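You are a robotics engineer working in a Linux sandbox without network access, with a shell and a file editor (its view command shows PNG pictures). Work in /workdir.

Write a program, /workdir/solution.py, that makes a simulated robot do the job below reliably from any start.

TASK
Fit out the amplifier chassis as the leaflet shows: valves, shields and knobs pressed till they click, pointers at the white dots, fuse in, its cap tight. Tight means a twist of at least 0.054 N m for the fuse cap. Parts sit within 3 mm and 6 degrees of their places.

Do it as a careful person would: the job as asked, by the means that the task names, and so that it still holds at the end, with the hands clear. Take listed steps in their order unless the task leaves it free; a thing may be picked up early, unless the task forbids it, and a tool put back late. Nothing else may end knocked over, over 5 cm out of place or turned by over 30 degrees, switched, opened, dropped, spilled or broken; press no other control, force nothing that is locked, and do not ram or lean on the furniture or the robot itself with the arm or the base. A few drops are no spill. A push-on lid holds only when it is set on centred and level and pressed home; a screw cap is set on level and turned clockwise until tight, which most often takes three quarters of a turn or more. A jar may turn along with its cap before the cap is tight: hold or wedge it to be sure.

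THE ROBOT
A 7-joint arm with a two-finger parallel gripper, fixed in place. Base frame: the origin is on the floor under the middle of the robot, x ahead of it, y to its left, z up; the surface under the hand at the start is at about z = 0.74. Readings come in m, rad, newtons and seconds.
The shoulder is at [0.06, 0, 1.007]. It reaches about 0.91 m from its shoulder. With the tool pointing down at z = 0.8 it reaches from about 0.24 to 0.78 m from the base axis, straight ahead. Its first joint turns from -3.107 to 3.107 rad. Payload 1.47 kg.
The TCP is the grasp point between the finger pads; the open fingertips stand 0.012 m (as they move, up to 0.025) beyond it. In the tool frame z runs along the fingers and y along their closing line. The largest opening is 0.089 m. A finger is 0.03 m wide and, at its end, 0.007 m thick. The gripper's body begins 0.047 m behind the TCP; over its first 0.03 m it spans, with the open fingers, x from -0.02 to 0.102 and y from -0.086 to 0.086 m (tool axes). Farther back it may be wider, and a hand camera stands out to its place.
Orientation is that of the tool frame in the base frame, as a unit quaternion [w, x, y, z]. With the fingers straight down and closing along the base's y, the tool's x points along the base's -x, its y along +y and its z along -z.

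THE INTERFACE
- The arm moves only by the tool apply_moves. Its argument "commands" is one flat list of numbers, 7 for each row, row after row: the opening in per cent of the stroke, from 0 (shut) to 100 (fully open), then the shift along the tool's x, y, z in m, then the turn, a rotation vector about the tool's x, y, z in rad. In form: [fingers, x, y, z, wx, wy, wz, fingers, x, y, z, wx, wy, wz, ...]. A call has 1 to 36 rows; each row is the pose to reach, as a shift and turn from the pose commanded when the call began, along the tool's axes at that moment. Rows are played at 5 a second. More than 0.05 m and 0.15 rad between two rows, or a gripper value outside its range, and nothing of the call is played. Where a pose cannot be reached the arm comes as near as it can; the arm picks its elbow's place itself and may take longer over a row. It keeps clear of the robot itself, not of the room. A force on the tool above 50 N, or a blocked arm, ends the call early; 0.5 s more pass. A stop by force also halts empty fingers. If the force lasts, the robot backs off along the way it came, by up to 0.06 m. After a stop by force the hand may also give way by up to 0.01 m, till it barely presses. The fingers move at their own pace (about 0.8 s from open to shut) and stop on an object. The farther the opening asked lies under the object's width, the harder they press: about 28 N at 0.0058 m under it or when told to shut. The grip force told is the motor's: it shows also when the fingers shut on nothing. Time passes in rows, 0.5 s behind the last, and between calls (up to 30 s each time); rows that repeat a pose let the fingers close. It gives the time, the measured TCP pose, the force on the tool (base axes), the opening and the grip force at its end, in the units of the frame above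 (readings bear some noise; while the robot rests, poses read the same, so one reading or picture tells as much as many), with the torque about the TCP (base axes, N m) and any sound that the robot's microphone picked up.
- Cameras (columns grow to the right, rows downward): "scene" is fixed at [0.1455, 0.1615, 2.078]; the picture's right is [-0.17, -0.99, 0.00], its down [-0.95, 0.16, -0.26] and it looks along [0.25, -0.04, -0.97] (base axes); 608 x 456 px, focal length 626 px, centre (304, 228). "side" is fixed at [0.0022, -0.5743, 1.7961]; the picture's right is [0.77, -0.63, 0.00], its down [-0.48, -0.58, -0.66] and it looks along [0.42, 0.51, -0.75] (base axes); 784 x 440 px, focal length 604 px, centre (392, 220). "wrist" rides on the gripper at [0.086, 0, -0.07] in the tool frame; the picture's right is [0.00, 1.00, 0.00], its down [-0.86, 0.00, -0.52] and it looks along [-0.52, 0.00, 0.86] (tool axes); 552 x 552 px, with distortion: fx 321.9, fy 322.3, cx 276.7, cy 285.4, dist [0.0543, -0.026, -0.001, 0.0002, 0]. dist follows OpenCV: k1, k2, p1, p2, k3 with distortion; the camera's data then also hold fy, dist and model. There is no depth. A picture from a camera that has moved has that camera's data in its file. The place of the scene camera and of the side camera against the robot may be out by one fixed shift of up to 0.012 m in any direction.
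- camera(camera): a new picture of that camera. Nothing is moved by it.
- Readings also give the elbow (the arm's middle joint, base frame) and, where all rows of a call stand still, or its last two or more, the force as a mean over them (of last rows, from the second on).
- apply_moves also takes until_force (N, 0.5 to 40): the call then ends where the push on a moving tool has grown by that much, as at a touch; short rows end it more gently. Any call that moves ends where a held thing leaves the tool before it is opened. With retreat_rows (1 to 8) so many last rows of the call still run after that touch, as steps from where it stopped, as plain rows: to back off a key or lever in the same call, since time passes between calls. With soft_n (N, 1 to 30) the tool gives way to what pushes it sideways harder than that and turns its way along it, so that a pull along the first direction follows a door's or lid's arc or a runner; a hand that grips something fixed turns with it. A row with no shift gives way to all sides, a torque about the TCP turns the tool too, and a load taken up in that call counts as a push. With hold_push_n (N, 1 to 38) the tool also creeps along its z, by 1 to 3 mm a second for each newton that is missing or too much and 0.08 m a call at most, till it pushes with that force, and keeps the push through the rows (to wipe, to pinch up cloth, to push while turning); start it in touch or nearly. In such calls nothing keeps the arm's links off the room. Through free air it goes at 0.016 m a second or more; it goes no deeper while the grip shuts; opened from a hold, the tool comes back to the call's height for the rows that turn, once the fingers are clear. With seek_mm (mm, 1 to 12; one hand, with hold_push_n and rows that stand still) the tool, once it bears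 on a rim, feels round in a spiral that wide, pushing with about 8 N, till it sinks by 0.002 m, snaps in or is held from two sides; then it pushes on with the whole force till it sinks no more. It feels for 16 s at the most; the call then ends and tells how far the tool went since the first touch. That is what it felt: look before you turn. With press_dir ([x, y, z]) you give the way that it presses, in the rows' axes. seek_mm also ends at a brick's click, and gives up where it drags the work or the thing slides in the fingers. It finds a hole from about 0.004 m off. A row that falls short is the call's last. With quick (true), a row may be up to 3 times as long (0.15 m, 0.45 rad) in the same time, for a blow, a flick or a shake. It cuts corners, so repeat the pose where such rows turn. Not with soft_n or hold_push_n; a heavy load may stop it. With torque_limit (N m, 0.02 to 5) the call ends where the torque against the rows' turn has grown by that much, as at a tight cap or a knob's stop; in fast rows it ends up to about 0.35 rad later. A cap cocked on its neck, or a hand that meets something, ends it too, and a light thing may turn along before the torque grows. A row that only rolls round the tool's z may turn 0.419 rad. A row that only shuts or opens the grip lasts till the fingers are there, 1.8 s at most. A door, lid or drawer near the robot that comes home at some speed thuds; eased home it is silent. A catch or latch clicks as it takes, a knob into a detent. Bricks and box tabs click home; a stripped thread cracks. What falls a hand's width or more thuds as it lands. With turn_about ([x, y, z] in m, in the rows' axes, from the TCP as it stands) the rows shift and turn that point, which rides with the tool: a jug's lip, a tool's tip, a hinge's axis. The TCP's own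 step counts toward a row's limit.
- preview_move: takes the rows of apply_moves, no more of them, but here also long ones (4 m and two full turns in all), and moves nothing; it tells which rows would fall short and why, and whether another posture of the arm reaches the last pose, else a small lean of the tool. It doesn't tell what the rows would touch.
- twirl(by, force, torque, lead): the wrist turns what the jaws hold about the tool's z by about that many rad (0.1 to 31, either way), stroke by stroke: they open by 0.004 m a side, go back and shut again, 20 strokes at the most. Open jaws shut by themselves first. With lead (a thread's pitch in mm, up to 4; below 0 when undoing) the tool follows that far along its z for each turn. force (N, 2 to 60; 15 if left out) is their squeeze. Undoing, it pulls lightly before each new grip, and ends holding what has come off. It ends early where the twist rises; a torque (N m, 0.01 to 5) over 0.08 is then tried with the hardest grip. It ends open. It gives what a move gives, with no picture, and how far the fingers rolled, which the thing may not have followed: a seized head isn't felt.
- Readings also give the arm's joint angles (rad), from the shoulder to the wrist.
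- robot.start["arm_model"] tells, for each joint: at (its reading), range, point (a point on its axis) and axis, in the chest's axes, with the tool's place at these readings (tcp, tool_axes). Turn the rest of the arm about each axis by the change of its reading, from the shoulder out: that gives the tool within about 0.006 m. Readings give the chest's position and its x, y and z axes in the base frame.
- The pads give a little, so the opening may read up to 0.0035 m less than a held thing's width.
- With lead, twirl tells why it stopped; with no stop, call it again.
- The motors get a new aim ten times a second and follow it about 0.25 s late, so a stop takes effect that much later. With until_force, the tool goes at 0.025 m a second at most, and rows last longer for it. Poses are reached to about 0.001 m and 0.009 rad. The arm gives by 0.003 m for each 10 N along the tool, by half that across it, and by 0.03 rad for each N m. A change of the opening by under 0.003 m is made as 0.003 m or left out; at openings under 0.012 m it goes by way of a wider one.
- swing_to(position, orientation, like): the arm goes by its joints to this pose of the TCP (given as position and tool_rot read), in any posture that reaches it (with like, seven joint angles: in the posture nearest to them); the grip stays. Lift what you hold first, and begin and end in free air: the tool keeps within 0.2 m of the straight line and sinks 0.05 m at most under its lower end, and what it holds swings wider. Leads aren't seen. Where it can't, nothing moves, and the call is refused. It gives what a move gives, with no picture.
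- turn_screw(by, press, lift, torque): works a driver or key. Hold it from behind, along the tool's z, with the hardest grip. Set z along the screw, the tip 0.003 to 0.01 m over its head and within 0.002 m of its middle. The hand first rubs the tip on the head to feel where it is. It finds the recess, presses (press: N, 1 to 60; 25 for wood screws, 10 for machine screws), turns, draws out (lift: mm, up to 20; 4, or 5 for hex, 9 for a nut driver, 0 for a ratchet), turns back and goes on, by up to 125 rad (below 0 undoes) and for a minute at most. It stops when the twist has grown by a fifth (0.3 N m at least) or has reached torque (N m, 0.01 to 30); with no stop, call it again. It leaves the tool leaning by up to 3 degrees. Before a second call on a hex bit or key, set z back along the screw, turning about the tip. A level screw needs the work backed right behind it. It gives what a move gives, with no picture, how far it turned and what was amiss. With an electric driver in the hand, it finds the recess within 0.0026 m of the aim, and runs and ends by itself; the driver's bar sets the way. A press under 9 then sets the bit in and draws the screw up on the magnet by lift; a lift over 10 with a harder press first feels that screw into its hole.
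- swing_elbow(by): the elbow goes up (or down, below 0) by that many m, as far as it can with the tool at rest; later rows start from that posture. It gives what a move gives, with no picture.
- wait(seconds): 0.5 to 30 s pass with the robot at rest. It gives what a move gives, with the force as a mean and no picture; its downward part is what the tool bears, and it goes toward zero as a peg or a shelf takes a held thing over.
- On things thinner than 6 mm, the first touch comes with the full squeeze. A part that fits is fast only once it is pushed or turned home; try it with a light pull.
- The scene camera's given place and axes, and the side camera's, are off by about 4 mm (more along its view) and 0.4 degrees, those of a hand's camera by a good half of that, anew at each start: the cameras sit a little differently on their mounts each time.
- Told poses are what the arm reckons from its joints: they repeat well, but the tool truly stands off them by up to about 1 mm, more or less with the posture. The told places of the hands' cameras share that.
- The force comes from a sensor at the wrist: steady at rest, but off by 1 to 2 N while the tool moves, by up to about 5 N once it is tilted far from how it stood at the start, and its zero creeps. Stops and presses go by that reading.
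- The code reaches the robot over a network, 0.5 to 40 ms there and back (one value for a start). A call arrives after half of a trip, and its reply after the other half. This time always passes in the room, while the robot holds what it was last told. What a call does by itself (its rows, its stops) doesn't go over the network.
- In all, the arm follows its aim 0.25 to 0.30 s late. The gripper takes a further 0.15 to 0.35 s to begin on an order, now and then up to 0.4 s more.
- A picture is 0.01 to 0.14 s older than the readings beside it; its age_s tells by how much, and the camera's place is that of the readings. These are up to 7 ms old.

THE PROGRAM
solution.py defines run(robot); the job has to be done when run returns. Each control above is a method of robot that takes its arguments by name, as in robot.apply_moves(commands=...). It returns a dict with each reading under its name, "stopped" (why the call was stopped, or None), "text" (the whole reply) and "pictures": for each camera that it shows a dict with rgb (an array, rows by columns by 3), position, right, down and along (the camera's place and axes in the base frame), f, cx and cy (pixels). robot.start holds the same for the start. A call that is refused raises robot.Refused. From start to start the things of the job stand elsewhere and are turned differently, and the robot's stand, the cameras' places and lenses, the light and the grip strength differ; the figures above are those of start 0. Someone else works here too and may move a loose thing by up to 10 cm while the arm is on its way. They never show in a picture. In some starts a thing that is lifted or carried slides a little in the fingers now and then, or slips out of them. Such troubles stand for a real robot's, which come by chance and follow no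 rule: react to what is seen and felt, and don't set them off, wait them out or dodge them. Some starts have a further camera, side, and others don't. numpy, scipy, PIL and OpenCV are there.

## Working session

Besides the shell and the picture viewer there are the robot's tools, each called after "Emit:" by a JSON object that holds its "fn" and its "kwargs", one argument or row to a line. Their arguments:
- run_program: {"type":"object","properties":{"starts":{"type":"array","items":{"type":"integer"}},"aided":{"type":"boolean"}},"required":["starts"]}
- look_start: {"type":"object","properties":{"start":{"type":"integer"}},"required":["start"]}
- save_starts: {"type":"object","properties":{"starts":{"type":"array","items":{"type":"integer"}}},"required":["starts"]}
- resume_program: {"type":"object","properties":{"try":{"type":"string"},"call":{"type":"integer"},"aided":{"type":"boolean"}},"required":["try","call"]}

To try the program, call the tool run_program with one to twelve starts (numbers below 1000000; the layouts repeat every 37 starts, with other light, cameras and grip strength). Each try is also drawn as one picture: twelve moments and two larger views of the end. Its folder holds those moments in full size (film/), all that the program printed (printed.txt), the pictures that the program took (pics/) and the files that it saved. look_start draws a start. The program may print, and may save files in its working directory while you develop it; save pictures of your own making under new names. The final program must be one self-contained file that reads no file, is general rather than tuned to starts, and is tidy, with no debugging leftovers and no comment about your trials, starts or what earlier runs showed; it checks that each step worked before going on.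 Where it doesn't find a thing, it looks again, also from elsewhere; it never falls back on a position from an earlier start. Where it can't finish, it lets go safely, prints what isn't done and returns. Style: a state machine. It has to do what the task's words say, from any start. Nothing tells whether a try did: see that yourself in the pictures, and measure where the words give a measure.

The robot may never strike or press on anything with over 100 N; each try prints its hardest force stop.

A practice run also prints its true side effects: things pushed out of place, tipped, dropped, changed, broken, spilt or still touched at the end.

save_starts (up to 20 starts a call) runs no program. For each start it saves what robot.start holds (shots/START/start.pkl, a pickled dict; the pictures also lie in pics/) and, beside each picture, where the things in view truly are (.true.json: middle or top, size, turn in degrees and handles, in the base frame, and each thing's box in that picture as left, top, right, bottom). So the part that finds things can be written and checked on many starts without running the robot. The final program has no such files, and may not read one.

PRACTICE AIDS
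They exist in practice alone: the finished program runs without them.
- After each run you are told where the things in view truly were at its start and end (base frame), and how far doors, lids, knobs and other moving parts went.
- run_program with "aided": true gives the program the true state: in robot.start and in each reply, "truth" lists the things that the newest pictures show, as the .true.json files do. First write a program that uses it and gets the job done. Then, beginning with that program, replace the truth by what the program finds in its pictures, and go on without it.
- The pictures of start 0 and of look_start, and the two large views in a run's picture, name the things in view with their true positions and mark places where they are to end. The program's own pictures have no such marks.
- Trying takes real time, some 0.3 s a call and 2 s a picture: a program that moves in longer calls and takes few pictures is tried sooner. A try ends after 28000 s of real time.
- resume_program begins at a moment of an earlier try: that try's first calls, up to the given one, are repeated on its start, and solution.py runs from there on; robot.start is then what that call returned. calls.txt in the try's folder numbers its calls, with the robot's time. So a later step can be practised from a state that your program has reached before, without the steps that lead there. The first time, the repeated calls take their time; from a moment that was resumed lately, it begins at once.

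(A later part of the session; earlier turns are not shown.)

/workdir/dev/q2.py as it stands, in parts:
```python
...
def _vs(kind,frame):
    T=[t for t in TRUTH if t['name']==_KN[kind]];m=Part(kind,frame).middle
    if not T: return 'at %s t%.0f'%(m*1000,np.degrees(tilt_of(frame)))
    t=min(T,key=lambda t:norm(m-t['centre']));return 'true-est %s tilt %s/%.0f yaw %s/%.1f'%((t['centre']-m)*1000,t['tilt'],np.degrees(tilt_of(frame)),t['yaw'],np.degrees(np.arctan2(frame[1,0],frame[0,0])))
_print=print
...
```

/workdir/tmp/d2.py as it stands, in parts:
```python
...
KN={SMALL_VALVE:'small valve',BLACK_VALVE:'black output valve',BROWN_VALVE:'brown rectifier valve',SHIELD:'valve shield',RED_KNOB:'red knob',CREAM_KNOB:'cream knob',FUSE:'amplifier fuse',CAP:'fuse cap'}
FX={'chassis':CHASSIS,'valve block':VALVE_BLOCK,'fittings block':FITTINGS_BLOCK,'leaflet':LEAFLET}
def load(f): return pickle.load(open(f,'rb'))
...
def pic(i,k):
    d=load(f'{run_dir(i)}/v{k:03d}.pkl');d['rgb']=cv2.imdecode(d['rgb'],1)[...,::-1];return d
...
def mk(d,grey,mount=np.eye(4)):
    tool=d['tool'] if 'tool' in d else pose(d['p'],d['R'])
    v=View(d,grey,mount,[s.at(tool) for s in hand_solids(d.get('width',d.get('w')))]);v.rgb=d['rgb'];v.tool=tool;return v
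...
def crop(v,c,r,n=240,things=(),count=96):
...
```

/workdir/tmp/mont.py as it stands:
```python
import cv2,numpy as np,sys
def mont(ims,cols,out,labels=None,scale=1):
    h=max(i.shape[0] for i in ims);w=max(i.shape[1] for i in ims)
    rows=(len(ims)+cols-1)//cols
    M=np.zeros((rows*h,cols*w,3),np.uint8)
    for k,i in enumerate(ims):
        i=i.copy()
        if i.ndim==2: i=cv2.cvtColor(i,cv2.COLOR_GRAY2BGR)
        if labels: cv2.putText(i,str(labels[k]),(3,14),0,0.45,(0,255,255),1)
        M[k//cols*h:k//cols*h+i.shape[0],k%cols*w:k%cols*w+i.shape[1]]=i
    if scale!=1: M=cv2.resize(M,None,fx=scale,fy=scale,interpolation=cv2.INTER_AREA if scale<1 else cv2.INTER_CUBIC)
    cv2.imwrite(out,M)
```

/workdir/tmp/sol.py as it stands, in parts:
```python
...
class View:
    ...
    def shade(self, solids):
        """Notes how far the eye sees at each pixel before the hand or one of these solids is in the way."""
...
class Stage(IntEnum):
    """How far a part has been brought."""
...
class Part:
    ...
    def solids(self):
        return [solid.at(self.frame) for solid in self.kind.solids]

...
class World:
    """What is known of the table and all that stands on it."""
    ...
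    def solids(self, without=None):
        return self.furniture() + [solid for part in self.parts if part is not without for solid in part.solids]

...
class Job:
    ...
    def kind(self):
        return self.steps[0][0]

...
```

Emit:
{"fn": "run_program", "kwargs": {
  "starts": [0,2,24],
  "aided": true
}}

```text
start 0: the program ran to its end; ended at 497 s after 272 calls; force stops 0; side effects: none; picture: runs/012_start0/film.png
truly, at the start (base frame, m): amplifier chassis middle [0.448, 0.118, 0.796], turned -95.0 degrees; small valve middle [0.571, 0.35, 0.784], turned -88.0 degrees; small valve middle [0.503, 0.418, 0.784], turned -88.0 degrees; small valve middle [0.441, 0.345, 0.784], turned -88.0 degrees; valve shield middle [0.573, -0.141, 0.787], turned -86.0 degrees; valve shield middle [0.577, -0.21, 0.787], turned -86.0 degrees; black output valve middle [0.568, 0.42, 0.795], turned -88.0 degrees; black output valve middle [0.439, 0.416, 0.795], turned -88.0 degrees; brown rectifier valve middle [0.506, 0.348, 0.792], turned -88.0 degrees; red knob middle [0.512, -0.215, 0.766], turned -36.0 degrees; cream knob middle [0.507, -0.097, 0.75], turned -177.0 degrees; fuse cap middle [0.451, -0.219, 0.767], turned -86.0 degrees; valve block middle [0.505, 0.383, 0.751], turned -88.0 degrees
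truly, at the end (base frame, m): amplifier chassis middle [0.448, 0.118, 0.796], turned -95.0 degrees; small valve middle [0.442, 0.119, 0.825], turned -125.0 degrees; small valve middle [0.447, 0.179, 0.825], turned -137.0 degrees; small valve middle [0.452, 0.24, 0.825], turned -125.0 degrees; valve shield middle [0.573, -0.141, 0.787], turned -86.0 degrees; valve shield middle [0.577, -0.21, 0.787], turned -86.0 degrees; black output valve middle [0.568, 0.42, 0.795], turned -88.0 degrees; black output valve middle [0.439, 0.416, 0.795], turned -88.0 degrees; brown rectifier valve middle [0.506, 0.348, 0.792], turned -88.0 degrees; red knob middle [0.512, -0.215, 0.766], turned -36.0 degrees; cream knob middle [0.507, -0.097, 0.75], turned -177.0 degrees; fuse cap middle [0.451, -0.219, 0.767], turned -86.0 degrees; fittings block middle [0.51, -0.18, 0.748], turned -86.0 degrees; valve block middle [0.505, 0.383, 0.751], turned -88.0 degrees; amplifier leaflet middle [0.794, 0.183, 0.873], turned -94.0 degrees
The shield is not where it was; looking for it.
The shield is not where it was; looking for it.
The shield is not where it was; looking for it.
The shield is not where it was; looking for it.
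The shield is not where it was; looking for it.
The shield is not where it was; looking for it.
The shield is not where it was; looking for it.
The shield is not where it was; looking for it.
Not done: the shield at V1.
Not done: the shield at V2.
Not done: the brown valve at V6.
Not done: the black valve at V4.
Not done: the black valve at V5.
Not done: the red knob at VOLUME.
Not done: the cream knob at TONE.
Not done: the fuse at FUSE.
Not done: the fuse cap at FUSE.
steps left 9 t 496.6

start 2: the program ran to its end; ended at 1104 s after 594 calls; force stops 0; side effects: none; picture: runs/012_start2/film.png
truly, at the start (base frame, m): amplifier chassis middle [0.431, 0.113, 0.796], turned 169.0 degrees; amplifier fuse middle [0.403, -0.09, 0.761], turned -90.0 degrees; small valve middle [0.543, 0.359, 0.784], turned -93.0 degrees; small valve middle [0.482, 0.433, 0.784], turned -93.0 degrees; small valve middle [0.413, 0.367, 0.784], turned -93.0 degrees; valve shield middle [0.596, -0.081, 0.754], turned -38.0 degrees; valve shield middle [0.59, -0.14, 0.763], turned 0.0 degrees; black output valve middle [0.547, 0.429, 0.795], turned -93.0 degrees; black output valve middle [0.369, 0.494, 0.755], turned 106.0 degrees; brown rectifier valve middle [0.478, 0.363, 0.792], turned -93.0 degrees; red knob middle [0.465, -0.16, 0.766], turned -40.0 degrees; cream knob middle [0.472, -0.059, 0.766], turned 23.0 degrees; fuse cap middle [0.288, -0.148, 0.751], turned 138.0 degrees; fittings block middle [0.465, -0.125, 0.748], turned -90.0 degrees
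truly, at the end (base frame, m): amplifier chassis middle [0.431, 0.113, 0.796], turned 169.0 degrees; amplifier fuse middle [0.319, 0.199, 0.801], turned -131.0 degrees; small valve middle [0.432, 0.119, 0.825], turned 152.0 degrees; small valve middle [0.492, 0.107, 0.825], turned 128.0 degrees; small valve middle [0.552, 0.095, 0.826], turned 139.0 degrees; valve shield middle [0.552, 0.096, 0.827], turned 8.0 degrees; valve shield middle [0.492, 0.107, 0.827], turned 166.0 degrees; black output valve middle [0.369, 0.126, 0.842], turned 174.0 degrees; black output valve middle [0.307, 0.138, 0.842], turned 85.0 degrees; brown rectifier valve middle [0.419, 0.054, 0.839], turned 173.0 degrees; red knob middle [0.562, 0.153, 0.807], turned 169.0 degrees; cream knob middle [0.502, 0.164, 0.807], turned 171.0 degrees; fuse cap middle [0.319, 0.199, 0.81], turned 5.0 degrees; valve block middle [0.48, 0.398, 0.751], turned -93.0 degrees; fittings block middle [0.465, -0.125, 0.748], turned -90.0 degrees; amplifier leaflet middle [0.732, 0.255, 0.873], turned -88.0 degrees
steps left 0 t 1103.8

start 24: the program ran to its end; ended at 814 s after 432 calls; force stops 1, the hardest at 50 N; side effects: none; picture: runs/012_start24/film.png
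truly, at the start (base frame, m): amplifier chassis middle [0.378, 0.378, 0.796], turned -45.0 degrees; small valve middle [0.301, 0.594, 0.75], turned 18.0 degrees; small valve middle [0.145, 0.583, 0.784], turned -45.0 degrees; small valve middle [0.186, 0.435, 0.75], turned -37.0 degrees; valve shield middle [0.526, 0.274, 0.754], turned 132.0 degrees; valve shield middle [0.629, 0.191, 0.787], turned -45.0 degrees; black output valve middle [0.191, 0.629, 0.795], turned -45.0 degrees; black output valve middle [0.068, 0.483, 0.755], turned -127.0 degrees; brown rectifier valve middle [0.194, 0.534, 0.792], turned -45.0 degrees; red knob middle [0.583, 0.145, 0.766], turned 5.0 degrees; cream knob middle [0.534, 0.195, 0.766], turned -115.0 degrees; fuse cap middle [0.535, 0.031, 0.751], turned 113.0 degrees; valve block middle [0.169, 0.559, 0.751], turned -45.0 degrees
truly, at the end (base frame, m): amplifier chassis middle [0.378, 0.378, 0.796], turned -45.0 degrees; small valve middle [0.374, 0.374, 0.825], turned -100.0 degrees; small valve middle [0.288, 0.46, 0.825], turned -87.0 degrees; small valve middle [0.331, 0.417, 0.825], turned 165.0 degrees; valve shield middle [0.577, 0.192, 0.787], turned 5.0 degrees; valve shield middle [0.629, 0.191, 0.787], turned -45.0 degrees; black output valve middle [0.191, 0.629, 0.795], turned -45.0 degrees; black output valve middle [0.068, 0.483, 0.755], turned -127.0 degrees; brown rectifier valve middle [0.194, 0.534, 0.792], turned -45.0 degrees; red knob middle [0.583, 0.145, 0.766], turned 5.0 degrees; cream knob middle [0.534, 0.195, 0.766], turned -115.0 degrees; fuse cap middle [0.535, 0.031, 0.751], turned 113.0 degrees; valve block middle [0.169, 0.559, 0.751], turned -45.0 degrees; fittings block middle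 [0.559, 0.17, 0.748], turned -45.0 degrees; amplifier leaflet middle [0.613, 0.505, 0.873], turned -54.0 degrees
press: stopped in row 2: the force on the tool passed its limit at 50 N (the readings are from after the stop)
insert: the small valve would not go in at V2
The shield is not where it was; looking for it.
The shield is not where it was; looking for it.
The shield is not where it was; looking for it.
insert: stopped in row 7: the held thing left the tool; the commanded pose is now the measured one
recover: the shield is not held as it should be
recover: the shield is not held as it should be
recover: the shield is not held as it should be
recover: the shield is not held as it should be
recover: the shield is not held as it should be
recover: the shield is not held as it should be
recover: the shield is not held as it should be
recover: the shield is not held as it should be
Not done: the shield at V1.
Not done: the shield at V2.
Not done: the brown valve at V6.
Not done: the black valve at V4.
Not done: the black valve at V5.
Not done: the red knob at VOLUME.
Not done: the cream knob at TONE.
Not done: the fuse at FUSE.
Not done: the fuse cap at FUSE.
steps left 9 t 813.7
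```

```bash
cd /workdir/runs; grep -v "(0s)$" /dev/null; cut -c1-150 012_start2/log.txt | grep -v -E "\] (pick|insert|press) |PRINT Done|check_chassis" | sed 's/true-est//;s/(0s)//' | tail -n +14
```

```text
[182 c101 p35] check_hold w 21.1  [ 0.54 -0.1   0.79] tilt 0/0 yaw -94.0/-53.0 
[191 c105 p36] check_hold w 21.1  [ 0.24 -0.91  0.89] tilt 0/0 yaw 129.0/169.6 
[208 c119 p36] choose ======== small valve V3 
[220 c126 p38]   settle n2 1.31 moved [-0.24  0.12  0.  ]
[220 c126 p38] inspect  [ 0.71 -0.7   0.89] tilt 0/0 yaw -93.0/-93.3 -> SET_IN lean 0 slant 0 w 21 cost 0.2 (1s)
[226 c129 p39]   settle n1 0.93 moved [0.26 0.01 0.  ]
[226 c129 p39] last_look  [ 0.62 -0.72  0.89] tilt 0/0 yaw -93.0/-93.3 
[233 c134 p40] check_hold w 21.6  [-0.06 -0.36  1.19] tilt 1/0 yaw -93.0/-63.2 
[242 c138 p41] check_hold w 21.1  [ 0.55 -0.32  2.19] tilt 0/0 yaw 151.0/169.4 
[260 c152 p41] choose ======== shield V1 
[271 c159 p43]   settle n2 0.85 moved [-0.04 -0.2   0.  ]
[271 c159 p43]   mouth 0.01
[271 c159 p43]   mouth -0.24
[271 c159 p43] inspect  [0.87 0.81 0.39] tilt 90/90 yaw -38.0/52.4 -> STOOD_UP lean 30 slant 60 w 28 cost 9.4 (4s)
[283 c163 p44]   settle n1 1.21 moved [-0.19  0.06  0.  ]
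[283 c163 p44] last_look  [0.99 0.79 0.39] tilt 90/90 yaw -38.0/52.6 
[291 c168 p45] check_hold w 28.4  [0.46 0.97 0.89] tilt 90/90 yaw -38.0/142.7 
[311 c175 p45] set_down  [180.43 216.69  -7.61] tilt 73/0 yaw 0.0/0.0 
[321 c181 p47]   settle n2 0.82 moved [ 0.23 -1.44  0.  ]
[321 c181 p47]   mouth 1.30
[321 c181 p47]   mouth 0.00
[321 c181 p47] inspect  [0.2  1.13 0.39] tilt 0/0 yaw 127.0/0.0 -> SET_IN lean 0 slant 0 w 28 cost 1.1 (4s)
[331 c184 p48]   settle n1 0.98 moved [-0.96  0.66  0.  ]
[331 c184 p48] last_look  [0.6  0.95 0.39] tilt 0/0 yaw 127.0/0.0 
[338 c189 p49] check_hold w 27.6  [ 0.65 -0.09  1.1 ] tilt 0/0 yaw 127.0/10.0 
[350 c195 p50] check_hold w 27.6  [-0.94 -1.97  4.69] tilt 0/0 yaw 8.0/-110.8 
[378 c217 p50] choose ======== shield V2 
[390 c224 p52]   settle n2 1.01 moved [ 0.08  0.02 -0.07]
[390 c224 p52]   mouth 0.61
[390 c224 p52]   mouth 0.00
[390 c224 p52] inspect  [-0.61 -0.52  1.12] tilt 73/73 yaw 0.0/-167.4 -> STOOD_UP lean 36 slant 38 w 28 cost 5.1 (2s)
[401 c228 p53]   settle n1 0.93 moved [-0.03 -0.56  1.39]
[401 c228 p53] last_look  [-0.59 -0.31  1.16] tilt 73/73 yaw 0.0/-167.4 
[409 c233 p54] check_hold w 28.0  [-0.45 -1.    0.62] tilt 73/73 yaw -2.0/161.5 
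[429 c240 p54] set_down  [180.77 212.26  21.39] tilt 73/0 yaw -2.0/0.0 
[439 c246 p56]   settle n2 0.80 moved [-1.35 -1.29  0.  ]
[439 c246 p56]   mouth 1.34
[439 c246 p56]   mouth 0.00
[439 c246 p56] inspect  [0.12 0.55 0.39] tilt 0/0 yaw -133.0/0.0 -> SET_IN lean 0 slant 0 w 28 cost 1.1 (4s)
[454 c250 p57]   settle n1 0.99 moved [-0.75  0.86  0.  ]
[454 c250 p57] last_look  [0.52 0.43 0.39] tilt 0/0 yaw -133.0/0.0 
[461 c255 p58] check_hold w 28.0  [0.21 0.31 0.69] tilt 0/0 yaw -133.0/10.0 
[475 c261 p59] check_hold w 28.0  [ 0.35 -0.87  0.19] tilt 0/0 yaw 166.0/-50.6 
[497 c277 p59] choose ======== brown valve V6 
[502 c282 p61]   settle n2 1.04 moved [0.27 0.46 0.  ]
[502 c282 p61] inspect  [ 0.32 -0.74 -0.11] tilt 0/0 yaw -93.0/-93.3 -> SET_IN lean 0 slant 0 w 36 cost 0.2 (2s)
[509 c286 p62]   settle n1 1.12 moved [-0.17 -0.55  0.  ]
[509 c286 p62] last_look  [ 0.5  -0.46 -0.11] tilt 0/0 yaw -93.0/-93.3 
[518 c291 p63] check_hold w 36.8  [-0.13 -0.24  0.5 ] tilt 0/0 yaw -93.0/-93.2 
[526 c295 p64] check_hold w 36.4  [ 0.34 -1.05  1.49] tilt 2/0 yaw 173.0/169.2 
[545 c310 p64] choose ======== black valve V4 
[552 c315 p66]   settle n2 1.10 moved [0.05 0.07 0.  ]
[552 c315 p66] inspect  [ 0.66 -0.54 -0.11] tilt 0/0 yaw -93.0/-93.3 -> SET_IN lean 0 slant 0 w 28 cost 0.3 (3s)
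[563 c320 p67]   settle n1 1.14 moved [-0.12 -0.52  0.  ]
[563 c320 p67] last_look  [ 0.84 -0.34 -0.11] tilt 0/0 yaw -93.0/-93.3 
[571 c325 p68] check_hold w 28.8  [ 0.04 -0.35  0.09] tilt 0/0 yaw -93.0/-93.4 
[579 c329 p69] check_hold w 28.8  [ 0.86 -0.22 -0.31] tilt 0/0 yaw 174.0/169.4 
[598 c344 p69] choose ======== black valve V5 
[607 c349 p71]   settle n2 0.94 moved [0.19 0.19 0.  ]
[607 c349 p71] inspect  [1.37 0.38 0.39] tilt 92/92 yaw 106.0/9.2 -> SET_IN lean 32 slant 60 w 28 cost 2.9 (1s)
[617 c353 p72]   settle n1 0.77 moved [-0.17 -0.16  0.  ]
[617 c353 p72] last_look  [1.47 0.51 0.39] tilt 92/92 yaw 106.0/9.2 
[624 c358 p73] check_hold w 28.0  [ 1.32  0.18 -0.11] tilt 92/92 yaw 106.0/8.9 
[633 c362 p74] check_hold w 28.0  [-0.07 -0.25 -1.25] tilt 0/0 yaw 84.0/-110.7 
[657 c381 p74] choose ======== red knob VOLUME 
[668 c387 p76]   settle n2 1.11 moved [-0.17 -0.04  0.  ]
[668 c387 p76] inspect  [-0.03 -0.07  0.39] tilt 0/0 yaw -40.0/-40.0 -> SET_IN lean 0 slant 0 w 19 cost 1.2 (2s)
[678 c391 p77]   settle n1 1.21 moved [-0.41 -0.29  0.  ]
[678 c391 p77] last_look  [0.12 0.06 0.39] tilt 0/0 yaw -40.0/-40.0 
[684 c396 p78] check_hold w 20.4  [-0.12 -0.45  0.1 ] tilt 0/0 yaw -40.0/30.1 
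[697 c402 p79] check_hold w 20.4  [-0.4  -0.78  0.2 ] tilt 0/0 yaw 169.0/-120.7 
[704 c407 p80]   settle n1 1.26 moved [-0.41 -0.06  0.  ]
[704 c407 p80] align  [-0.05 -0.63  0.13] tilt 0/0 yaw 169.0/167.5 
[716 c418 p80] choose ======== cream knob TONE 
[726 c424 p82]   settle n2 1.05 moved [ 0.23 -0.19  0.  ]
[726 c424 p82] inspect  [-0.28 -0.28  0.39] tilt 0/0 yaw 23.0/27.0 -> SET_IN lean 0 slant 0 w 19 cost 1.2 (2s)
[735 c428 p83]   settle n1 0.81 moved [-0.16  0.11  0.  ]
[735 c428 p83] last_look  [-0.15 -0.35  0.39] tilt 0/0 yaw 23.0/27.0 
[742 c433 p84] check_hold w 19.6  [-0.09 -0.19  0.39] tilt 0/0 yaw 24.0/77.2 
[751 c437 p85] check_hold w 19.6  [ 0.39 -0.99  0.99] tilt 0/0 yaw 166.0/-140.7 
[757 c442 p86]   settle n1 1.35 moved [-0.18 -0.04  0.  ]
[765 c448 p87]   settle n1 1.35 moved [0.14 0.29 0.  ]
[773 c454 p88]   settle n1 1.35 moved [0.25 0.11 0.  ]
[773 c454 p88] align  [ 0.37 -0.73  0.21] tilt 0/0 yaw 171.0/170.4 
[785 c465 p88] choose ======== fuse FUSE 
[792 c471 p90]   settle n2 1.02 moved [-0.71  0.17  0.  ]
[792 c471 p90] inspect  [0.62 0.   0.39] tilt 0/0 yaw -90.0/-89.9 -> SET_IN lean 0 slant 0 w 6 cost 2.2 (2s)
[801 c475 p91]   settle n1 1.12 moved [ 0.31 -0.27  0.  ]
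[801 c475 p91] last_look  [ 0.65 -0.1   0.39] tilt 0/0 yaw -90.0/-89.9 
[808 c480 p92] check_hold w 6.4  [ 0.12 -0.3  -0.  ] tilt 0/0 yaw -90.0/-90.0 
[817 c485 p93] check_hold w 6.4  [-0.24 -0.89  0.2 ] tilt 0/0 yaw -131.0/-130.6 
[831 c494 p93] choose ======== fuse cap FUSE 
[842 c501 p95]   settle n2 1.07 moved [-0.06 -0.02  0.  ]
[842 c501 p95]   mouth 0.66
[842 c501 p95]   mouth -0.12
[842 c501 p95] inspect  [-0.36  0.83  0.59] tilt 89/89 yaw 138.0/49.3 -> LAID_OUT lean 14 slant 75 w 22 cost 11.7 (6s)
[857 c506 p96]   settle n1 1.14 moved [-0.12  0.25  0.  ]
[857 c506 p96] last_look  [-0.32  0.73  0.59] tilt 89/89 yaw 138.0/49.0 
[864 c511 p97] check_hold w 21.1  [-0.02  0.56  0.41] tilt 89/89 yaw 138.0/54.3 
[880 c517 p97] set_down  [-122.67  208.86   30.59] tilt 89/89 yaw 138.0/44.4 
[893 c524 p99]   settle n2 1.08 moved [ 0.12 -0.42  0.  ]
[893 c524 p99]   mouth 0.49
[893 c524 p99]   mouth -0.09
[893 c524 p99] inspect  [0.21 0.28 0.59] tilt 89/89 yaw 133.0/44.2 -> STOOD_UP lean 59 slant 30 w 22 cost 11.1 (3s)
[905 c528 p100]   settle n1 0.88 moved [-0.03  0.21  0.  ]
[905 c528 p100] last_look  [0.21 0.2  0.59] tilt 89/89 yaw 133.0/44.0 
[911 c533 p101] check_hold w 21.1  [0.02 0.09 0.09] tilt 89/89 yaw 132.0/46.3 
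[929 c539 p101] set_down  [ 0.22  0.33 29.89] tilt 89/0 yaw 132.0/0.0 
[938 c545 p103]   settle n2 1.03 moved [-0.3  -0.15  0.  ]
[938 c545 p103]   mouth 0.00
[938 c545 p103]   mouth -0.15
[938 c545 p103] inspect  [-0.48 -0.52 -0.11] tilt 0/0 yaw 89.0/0.0 -> SET_IN lean 0 slant 0 w 22 cost 1.9 (2s)
[951 c549 p104]   settle n1 1.07 moved [-1.03 -0.37  0.  ]
[951 c549 p104] last_look  [-0.2  -0.36 -0.11] tilt 0/0 yaw 89.0/0.0 
[958 c554 p105] check_hold w 22.0  [-0.53  0.46  0.69] tilt 0/0 yaw 89.0/10.0 
[971 c559 p106] check_hold w 21.6  [ 0.09 -1.11  0.69] tilt 0/0 yaw 2.0/-80.7 
[1098 c590 p106] screw  
[1098 c590 p106] choose  
[1102 c592 p106] withdraw  
[1103 c594 p107] END steps left 0
```

```bash
cd /workdir/runs; cut -c1-150 012_start24/log.txt | grep -v -E "\] (pick|insert|press|recover) |PRINT (Not|recover)" | sed 's/true-est//;s/(0s)//' ; grep -E "settle|mouth" 012_start0/log.txt | sed -n 7,12p
```

```text
[80 c55 p26] survey table 739.9 bla113 bro99 sma101 sma106 sma104 bla83 shi109 red105 shi85 fus94 cre96 fus88 (50s)
[80 c55 p26] choose ======== small valve V1 
[116 c59 p28]   settle n2 1.33 moved [-0.56 -0.5   0.  ]
[116 c59 p28] inspect  [1.59 0.3  0.58] tilt 0/0 yaw -45.0/-44.8 -> SET_IN lean 0 slant 0 w 21 cost 0.2 (2s)
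[122 c62 p29]   settle n1 1.02 moved [0.14 0.3  0.  ]
[122 c62 p29] last_look  [1.57 0.24 0.58] tilt 0/0 yaw -45.0/-44.8 
[130 c67 p30] check_hold w 21.2  [0.89 0.68 0.69] tilt 0/0 yaw -45.0/-4.6 
[137 c71 p31] check_hold w 21.2  [0.75 0.1  1.49] tilt 0/0 yaw -85.0/-45.0 
[137 c71 p31] check_chassis [377.61 378.53 739.83] -44.96 m0.36 
[155 c85 p31] PRINT Done: the small valve at V1.
[155 c85 p31] choose ======== small valve V2 
[160 c90 p33]   settle n2 1.22 moved [-0.15  0.07  0.  ]
[160 c90 p33] inspect  [ 0.71  0.33 -0.52] tilt 90/90 yaw -37.0/-126.7 -> LAID_OUT lean 0 slant 90 w 57 cost 14.3 (2s)
[175 c95 p34] last_look  [ 0.71  0.33 -0.52] tilt 90/90 yaw -37.0/-126.7 
[182 c100 p35] check_hold w 57.5  [ 0.55 -0.02  0.41] tilt 90/90 yaw -37.0/-36.7 
[204 c108 p35] set_down  [-369.65  541.84   74.48] tilt 0/90 yaw -87.0/-97.8 
[211 c113 p37]   settle n2 0.95 moved [ 0.1  -0.12  0.  ]
[211 c113 p37] inspect  [ 0.25 -1.04 -0.52] tilt 90/90 yaw -8.0/-97.2 -> SET_IN lean 60 slant 30 w 21 cost 4.4 (2s)
[222 c117 p38]   settle n1 0.96 moved [ 0.49 -0.6   0.  ]
[222 c117 p38] last_look  [ 0.12 -0.65 -0.52] tilt 90/90 yaw -8.0/-97.4 
[228 c122 p39] check_hold w 20.8  [ 0.18 -0.34 -0.12] tilt 90/90 yaw -8.0/172.6 
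[241 c128 p40] check_hold w 20.8  [ 0.76  0.23 -0.57] tilt 0/0 yaw -149.0/104.8 
[241 c128 p40] check_chassis [377.26 378.18 739.95] -44.94 m0.54 
[261 c143 p40] PRINT press: stopped in row 2: the force on the tool passed its limit at 50 N (the readings are from after the stop); the commanded pos
[266 c148 p42]   settle n2 0.89 moved [-0.62 -3.06  0.  ]
[266 c148 p42] inspect  [ 0.68  2.18 -6.67] tilt 1/0 yaw -150.0/104.8 -> SET_IN lean 0 slant 0 w 21 cost 0.2 (1s)
[276 c153 p43]   settle n1 0.63 moved [1.24 1.83 0.  ]
[276 c153 p43] last_look  [ 0.73  2.18 -6.67] tilt 1/0 yaw -150.0/104.8 
[284 c158 p44] check_hold w 21.2  [ 0.42  1.   -5.88] tilt 2/0 yaw -150.0/-14.9 
[290 c162 p45] check_hold w 21.2  [ 0.07 -0.02 -6.48] tilt 2/0 yaw -180.0/-45.0 
[290 c162 p45] check_chassis [377.74 378.47 739.9 ] -44.93 m0.58 
[329 c196 p45] PRINT insert: the small valve would not go in at V2
[341 c202 p45] set_down  [-0.24  2.92 26.58] tilt 2/0 yaw -180.0/0.0 
[351 c208 p47]   settle n2 1.10 moved [ 0.37 -0.26  0.  ]
[351 c208 p47] inspect  [-0.61  0.18  9.58] tilt 0/0 yaw -150.0/0.0 -> SET_IN lean 0 slant 0 w 21 cost 0.2 (1s)
[362 c213 p48]   settle n1 0.97 moved [2.58 0.06 0.  ]
[362 c213 p48] last_look  [-0.6   0.2   9.58] tilt 0/0 yaw -150.0/0.0 
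[369 c218 p49] check_hold w 21.6  [0.   0.32 8.88] tilt 1/0 yaw -150.0/0.1 
[376 c222 p50] check_hold w 21.6  [0.32 0.52 9.08] tilt 1/0 yaw 165.0/-45.0 
[376 c222 p50] check_chassis [377.65 378.32 739.72] -44.90 m0.55 
[394 c236 p50] PRINT Done: the small valve at V2.
[394 c236 p50] choose ======== small valve V3 
[403 c242 p52]   settle n2 1.10 moved [-0.09 -0.09  0.  ]
[403 c242 p52] inspect  [ 1.44  0.51 -0.52] tilt 90/90 yaw 18.0/-73.3 -> LAID_OUT lean 10 slant 90 w 21 cost 17.7 (2s)
[415 c247 p53]   settle n1 1.27 moved [0.49 0.58 0.  ]
[415 c247 p53] last_look  [ 1.45  0.39 -0.52] tilt 90/90 yaw 18.0/-73.5 
[422 c252 p54] check_hold w 21.6  [0.94 0.46 0.4 ] tilt 90/90 yaw 18.0/-163.5 
[444 c260 p54] set_down  [-327.82  498.07   74.48] tilt 1/90 yaw 165.0/82.5 
[451 c265 p56]   settle n2 1.22 moved [ 0.85 -0.31  0.  ]
[451 c265 p56] inspect  [ 0.33 -0.63  0.48] tilt 90/90 yaw 173.0/84.1 -> SET_IN lean 60 slant 30 w 21 cost 4.4 (2s)
[463 c269 p57]   settle n1 0.92 moved [-0.91  0.06  0.  ]
[463 c269 p57] last_look  [ 0.43 -0.61  0.48] tilt 90/90 yaw 173.0/84.1 
[470 c274 p58] check_hold w 21.6  [ 0.71 -0.78  0.38] tilt 90/90 yaw 174.0/-5.8 
[479 c278 p59] check_hold w 20.8  [0.49 0.08 0.  ] tilt 0/0 yaw -100.0/95.1 
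[479 c278 p59] check_chassis [377.2  378.41 739.66] -44.84 m0.55 
[501 c295 p59] PRINT Done: the small valve at V3.
[501 c295 p59] choose ======== shield V1 
[514 c302 p61]   settle n2 0.55 moved [ 0.4  -0.84  0.  ]
[514 c302 p61]   mouth 1.12
[514 c302 p61]   mouth 0.00
[514 c302 p61] inspect  [ 0.51 -0.45  0.08] tilt 0/0 yaw -45.0/0.0 (1s)
[514 c302 p61] PRINT The shield is not where it was; looking for it.
[536 c313 p65] search  (3s)
[536 c313 p65] choose ======== shield V1 
[547 c319 p67]   settle n2 0.56 moved [ 0.26 -0.37  0.  ]
[547 c319 p67]   mouth 1.13
[547 c319 p67]   mouth 0.00
[547 c319 p67] inspect  [ 0.63 -1.08  0.08] tilt 0/0 yaw -45.0/0.0 (1s)
[547 c319 p67] PRINT The shield is not where it was; looking for it.
[565 c329 p71] search  (3s)
[565 c329 p71] choose ======== shield V1 
[576 c335 p73]   settle n2 0.54 moved [ 0.5 -1.   0. ]
[576 c335 p73]   mouth 1.10
[576 c335 p73]   mouth 0.00
[576 c335 p73] inspect  [ 0.67 -0.95  0.08] tilt 0/0 yaw -45.0/0.0 (1s)
[576 c335 p73] PRINT The shield is not where it was; looking for it.
[593 c345 p77] search  (3s)
[593 c345 p77] choose ======== shield V1 
[604 c350 p79]   settle n2 1.05 moved [ 0.07 -0.35  0.  ]
[604 c350 p79]   mouth 0.27
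[604 c350 p79]   mouth -0.21
[604 c350 p79] inspect  [ 1.01 -0.22  0.08] tilt 90/90 yaw 132.0/-137.9 -> LAID_OUT lean 10 slant 90 w 62 cost 15.1 (4s)
[615 c353 p80]   settle n1 1.36 moved [0.17 0.24 0.  ]
[615 c353 p80] last_look  [ 0.88 -0.26  0.08] tilt 90/90 yaw 132.0/-137.9 
[622 c358 p81] check_hold w 62.4  [-0.16 -0.97  0.45] tilt 90/90 yaw 132.0/-48.2 
[639 c364 p81] set_down  [-37.84 241.91  33.08] tilt 0/90 yaw -45.0/-95.0 
[652 c371 p83]   settle n2 0.85 moved [ 6.33 -0.16  0.  ]
[652 c371 p83]   mouth 0.31
[652 c371 p83]   mouth -0.27
[652 c371 p83] inspect  [ 0.83 -0.93  0.08] tilt 90/90 yaw 175.0/-94.3 -> STOOD_UP lean 60 slant 30 w 28 cost 5.5 (2s)
[664 c376 p84]   settle n1 0.79 moved [ 0.55 -0.28  0.  ]
[664 c376 p84] last_look  [ 0.38 -0.76  0.08] tilt 90/90 yaw 175.0/-94.7 
[671 c381 p85] check_hold w 27.5  [ 0.22 -1.03  0.27] tilt 90/90 yaw 175.0/159.7 
[693 c389 p85] set_down  [ 6.6   0.21 13.08] tilt 90/0 yaw 175.0/0.0 
[703 c395 p87]   settle n2 0.87 moved [-0.67 -2.74  0.  ]
[703 c395 p87]   mouth 1.43
[703 c395 p87]   mouth 0.00
[703 c395 p87] inspect  [ 0.27 -0.05  0.08] tilt 0/0 yaw 26.0/0.0 -> SET_IN lean 0 slant 0 w 28 cost 1.1 (5s)
[718 c399 p88]   settle n1 0.96 moved [-0.65 -0.38  0.  ]
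[718 c399 p88] last_look  [0.6  0.36 0.08] tilt 0/0 yaw 26.0/0.0 
[726 c404 p89] check_hold w 27.9  [ 1.37  0.44 -0.21] tilt 0/0 yaw 26.0/50.1 
[729 c406 p89] PRINT insert: stopped in row 7: the held thing left the tool; the commanded pose is now the measured one
[813 c432 p90] END steps left 9
[272 c160 p43]   settle n2 0.52 moved [-0.62 -0.99  0.  ]
[272 c160 p43]   mouth 1.11
[272 c160 p43]   mouth 0.00
[303 c174 p49]   settle n2 0.55 moved [0.15 0.06 0.  ]
[303 c174 p49]   mouth 1.12
[303 c174 p49]   mouth 0.00
```

```bash
cd /workdir/runs; f() { awk -v a=$2 -v b=$3 '{n=substr($1,2)+0; if(n>=a&&n<=b) print}' $1/moves.txt | sed -E 's/ q\[[^]]*\]//; s/ +/ /g' | cut -c1-${4:-200}; }; f 012_start24 129 143; echo; f 012_start2 196 217; echo;  f 012_start2 560 590 330 | sed -n '1,9p;22,31p'
```

```text
c129 t243.0 p[335.1 399.4 854.3] f[ 0.8 -0.6 0.1] tq[0.04, 0.1, 0.06] w20.8 g27.5 []
c130 t244.7 p[335.7 400. 846.3] f[ 0.5 -0.5 1.5] tq[0.02, 0.07, 0.03] w20.8 g27.4 ['touch']
c131 t246.1 p[335.1 399. 846.3] f[ 0.6 -0.4 0.1] tq[0.03, 0.08, 0.04] w38.9 g0.1 []
c132 t248.4 p[334.8 399.5 911.6] f[ 0.6 -0.2 0.3] tq[-0.02, 0.08, 0.05] w38.9 g0.1 []
c133 t249.3 p[335.2 399.2 930.1] f[ 0.2 -0.2 -0.1] tq[0.02, 0.04, 0.0] w38.9 g0.0 []
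c134 t250.9 p[330.3 417.7 926. ] f[ 0.9 -0.5 -0.1] tq[0.09, 0.13, 0.0] w38.9 g0.0 []
c135 t252.4 p[329.4 416.5 902.5] f[0.2 0.2 0.2] tq[-0.02, 0.03, 0.0] w38.9 g0.0 []
c136 t253.7 p[329.4 416.5 902.5] f[0.2 0.3 0.2] tq[-0.02, 0.04, -0.01] w0.0 g23.3 []
c137 t254.7 p[330.1 417.5 894.9] f[ 0.7 -0.2 0.2] tq[0.05, 0.09, 0.01] w0.0 g23.0 []
c138 t256.9 p[330.3 417.5 884.8] f[ 0.5 -0.1 1.3] tq[0.02, 0.11, 0.01] w0.0 g21.8 ['touch']
c139 t257.9 p[329.8 416.4 883.4] f[ 0.6 -0.4 5.3] tq[0.04, 0.1, 0.01] w0.0 g21.4 []
c140 t258.8 p[330.4 416.9 882.5] f[ 0.2 -0.6 8.4] tq[0.01, 0.07, 0.01] w0.0 g21.4 []
c141 t259.5 p[329.4 417.1 881.5] f[ 0.1 -0.8 10.4] tq[0.08, 0.05, 0.0] w0.0 g21.6 []
c142 t260.5 p[329.5 417.6 880.4] f[ 0.2 -0.4 14.1] tq[0.05, 0.08, 0.0] w0.0 g22.4 []
c143 t261.4 p[329.2 416. 878.4] f[ 0.8 -0.4 1.5] tq[0.05, 0.12, 0.0] w0.0 g22.9 ['heard: snap', 'stops so far: 1, the hardest at 50 N', 'stopped in row 2: the force on the tool passed its limit at 50 

c196 t352.2 p[552.1 96.3 918.3] f[-0.4 0. 0. ] tq[0.01, -0.07, 0.0] w27.6 g26.7 []
c197 t354.9 p[552. 96.7 885.8] f[-0.1 -0.1 -0.1] tq[0.03, -0.03, 0.0] w27.6 g26.8 []
c198 t358.0 p[552.7 96.7 855.1] f[-0.4 -0.3 0.5] tq[0.04, -0.04, 0.0] w27.6 g27.0 ['touch']
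c199 t359.4 p[552.7 96.8 855.1] f[-0.3 -0.2 0.1] tq[0.03, -0.04, 0.0] w45.6 g0.1 []
c200 t361.3 p[551.7 96.3 908. ] f[-0.2 0.1 0.2] tq[-0.01, -0.04, -0.01] w45.6 g0.0 []
c201 t363.1 p[551.8 96.3 907.8] f[-0.2 0. 0.2] tq[0.0, -0.04, -0.01] w0.0 g19.8 []
c202 t364.2 p[552. 96.1 898.8] f[-0.3 0. 0. ] tq[0.01, -0.04, 0.0] w0.0 g19.7 []
c203 t366.2 p[552.3 96.4 889.7] f[-0.2 0.1 0.9] tq[0.0, -0.05, 0.0] w0.0 g19.9 ['touch']
c204 t367.1 p[552.1 96.2 889.5] f[0.5 0. 5.4] tq[0.04, -0.07, 0.01] w0.0 g21.7 []
c205 t367.8 p[552.1 96. 889.4] f[ 0.4 -0.1 8.2] tq[0.0, -0.06, 0.01] w0.0 g22.0 []
c206 t368.6 p[551.9 96. 889.4] f[ 1.2 -0.5 9.6] tq[0.0, -0.1, 0.01] w0.0 g22.5 []
c207 t369.3 p[552.4 95.3 889.3] f[ 0.5 -1.1 14. ] tq[0.04, -0.08, 0.03] w0.0 g22.2 []
c208 t370.0 p[552.6 95. 889.2] f[ 0.3 -1.2 16.4] tq[0.08, -0.09, -0.02] w0.0 g22.6 []
c209 t371.0 p[552.8 94.7 889.3] f[ 0.6 -2. 21.7] tq[0.07, -0.08, -0.03] w0.0 g22.4 []
c210 t371.9 p[552.9 94.5 889.2] f[ 0.8 -2.5 24.4] tq[0.06, -0.07, -0.02] w0.0 g22.5 []
c211 t372.8 p[553.3 94. 888.8] f[ 0.4 -3.8 30.1] tq[0.09, 0.0, 0.01] w0.0 g22.4 []
c212 t373.8 p[553.6 93.6 888.7] f[ 0.8 -3.7 33.6] tq[0.14, -0.13, -0.01] w0.0 g21.9 []
c213 t374.7 p[554. 93.2 888.4] f[ 0.5 -4.4 37.8] tq[0.12, -0.12, 0.0] w0.0 g22.0 []
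c214 t375.4 p[554.4 92.7 888.4] f[ 0.8 -4.6 41.6] tq[0.2, -0.16, 0.02] w0.0 g22.4 []
c215 t376.2 p[550.9 97.1 881.8] f[ 0.4 1.9 35.5] tq[-0.18, 0.02, -0.01] w0.0 g22.1 ['heard: snap']
c216 t377.9 p[551.9 95.8 882.4] f[0. 0. 0.2] tq[0.0, 0.0, 0.0] w0.0 g19.8 []
c217 t378.6 p[551.4 95.7 893.3] f[-0.3 -0.1 0.1] tq[0.02, -0.05, -0.02] w0.0 g20.0 []

c560 t972.9 p[318.5 199.2 858.8] f[-0.7 0.3 -0.2] tq[-0.04, -0.13, 0.0] w21.6 g26.7 []
c561 t975.5 p[318.4 200. 834.3] f[-0.5 0.4 1. ] tq[-0.06, -0.09, -0.01] w21.6 g26.9 ['touch']
c562 t976.9 p[318.4 200. 834.3] f[-0.5 0.4 0.2] tq[-0.04, -0.08, 0.0] w39.6 g0.0 []
c563 t978.4 p[318.2 199.3 871. ] f[-0.6 0. 0.1] tq[0.0, -0.08, -0.02] w39.6 g0.1 []
c564 t979.9 p[317.9 199.5 926. ] f[-0.6 0.2 -0.1] tq[-0.03, -0.1, -0.02] w29.5 g0.0 []
c565 t981.3 p[317.9 199.5 925.9] f[-0.7 0.2 0.1] tq[-0.04, -0.1, -0.02] w29.5 g0.0 []
c566 t985.4 p[318.5 199.1 835.6] f[-0.5 0.3 0.1] tq[-0.03, -0.07, 0.0] w29.5 g0.0 []
c567 t992.6 p[318.7 199.1 835.3] f[-0.5 0.2 0. ] tq[-0.03, -0.06, -0.03] w34.4 g0.1 ['fingers rolled: 1.396', 'strokes: 2']
c568 t995.6 p[318.5 199.2 835.3] f[-0.6 0.1 -0.1] tq[0.0, -0.09, -0.01] w34.4 g0.1 []
c581 t1065.2 p[318.4 199.3 835.6] f[-0.7 0.2 0. ] tq[-0.02, -0.1, -0.01] w32.3 g0.1 ['fingers rolled: 1.396', 'strokes: 2']
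c582 t1068.2 p[318.4 199.5 835.7] f[-0.7 0.3 -0.1] tq[-0.03, -0.1, -0.01] w32.3 g0.1 []
c583 t1075.7 p[318.4 199.5 835.4] f[-0.7 0.3 0. ] tq[-0.03, -0.11, -0.01] w32.8 g0.0 ['fingers rolled: 1.396', 'strokes: 2']
c584 t1078.6 p[318.3 198.8 835.3] f[-0.7 0.1 0.1] tq[-0.02, -0.1, -0.02] w32.8 g0.1 []
c585 t1090.7 p[318.7 199.1 835.4] f[-0.8 0.4 0. ] tq[-0.05, -0.12, -0.01] w34.4 g0.0 ['fingers rolled: 0.017', 'strokes: 2', 'stopped: the twist at the wrist rose to the torque asked for']
c586 t1092.2 p[318.7 198.9 870.6] f[-0.7 0.1 0. ] tq[-0.02, -0.09, -0.01] w34.4 g0.2 []
c587 t1093.9 p[318.7 198.9 870.4] f[-0.6 0.2 0. ] tq[-0.03, -0.1, -0.01] w0.0 g21.0 []
c588 t1094.9 p[318. 198.7 863.3] f[-0.8 0.1 0. ] tq[-0.02, -0.11, -0.01] w0.0 g19.9 []
c589 t1097.7 p[318.4 198.3 845.5] f[-0.6 0.1 0.7] tq[-0.01, -0.08, -0.01] w0.0 g22.3 ['touch']
c590 t1098.4 p[318.2 198.8 857.8] f[-0.7 0.2 -0.1] tq[-0.02, -0.1, -0.01] w0.0 g20.5 []
```

```bash
cd /workdir/tmp; cat > jr.py <<'E'
# helpers for job runs
from d2 import *
KIND={k.name:k for k in KN}
def rd(n,i): return f'/workdir/runs/{n:03d}_start{i}'
def snap(r,k,name):
    s=load(f'{r}/w{k:03d}_{name}.pkl');w=World();w.fixtures={FX[n]:f for n,f in s['fix'].items()};w.table=s['table'];w.bare=s['bare']
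    w.parts=[Part(KIND[n],f,0,Stage(st)) for n,f,st,_ in s['parts']];s['part']=next((p for p,q in zip(w.parts,s['parts']) if q[3]),None);s['w']=w;return s
def snaps(r,name): return [int(f.split('/w')[-1][:3]) for f in sorted(glob.glob(f'{r}/w???_{name}.pkl'))]
def vw(r,k,s):
    d=pic(r,k);v=mk(d,s['grey'],s['mount']).shade(s['w'].solids(s['part']));v.truth=d['truth'];v.width=d['width'];return v
E
cat > h1.py <<'E'
from jr import *
ims=[];L=[]
for r,ks in ((rd(12,2),(49,50,58,59,40,41,45,73,74,78,79,92,93,101,105,106)),(rd(12,24),(39,40))):
    for k in ks:
        s=snap(r,k,'check_hold');v=vw(r,k,s);kind=s['part'].kind;f=v.tool@s['grip'][0]
        ims.append(crop(v,Part(kind,f).middle,kind.length*.45+.012,280,[(kind.shape,f)],48));L.append(k)
mont(ims,6,'a.png',L)
E
rm -f a.png; python h1.py
```

```text
(no output)
```

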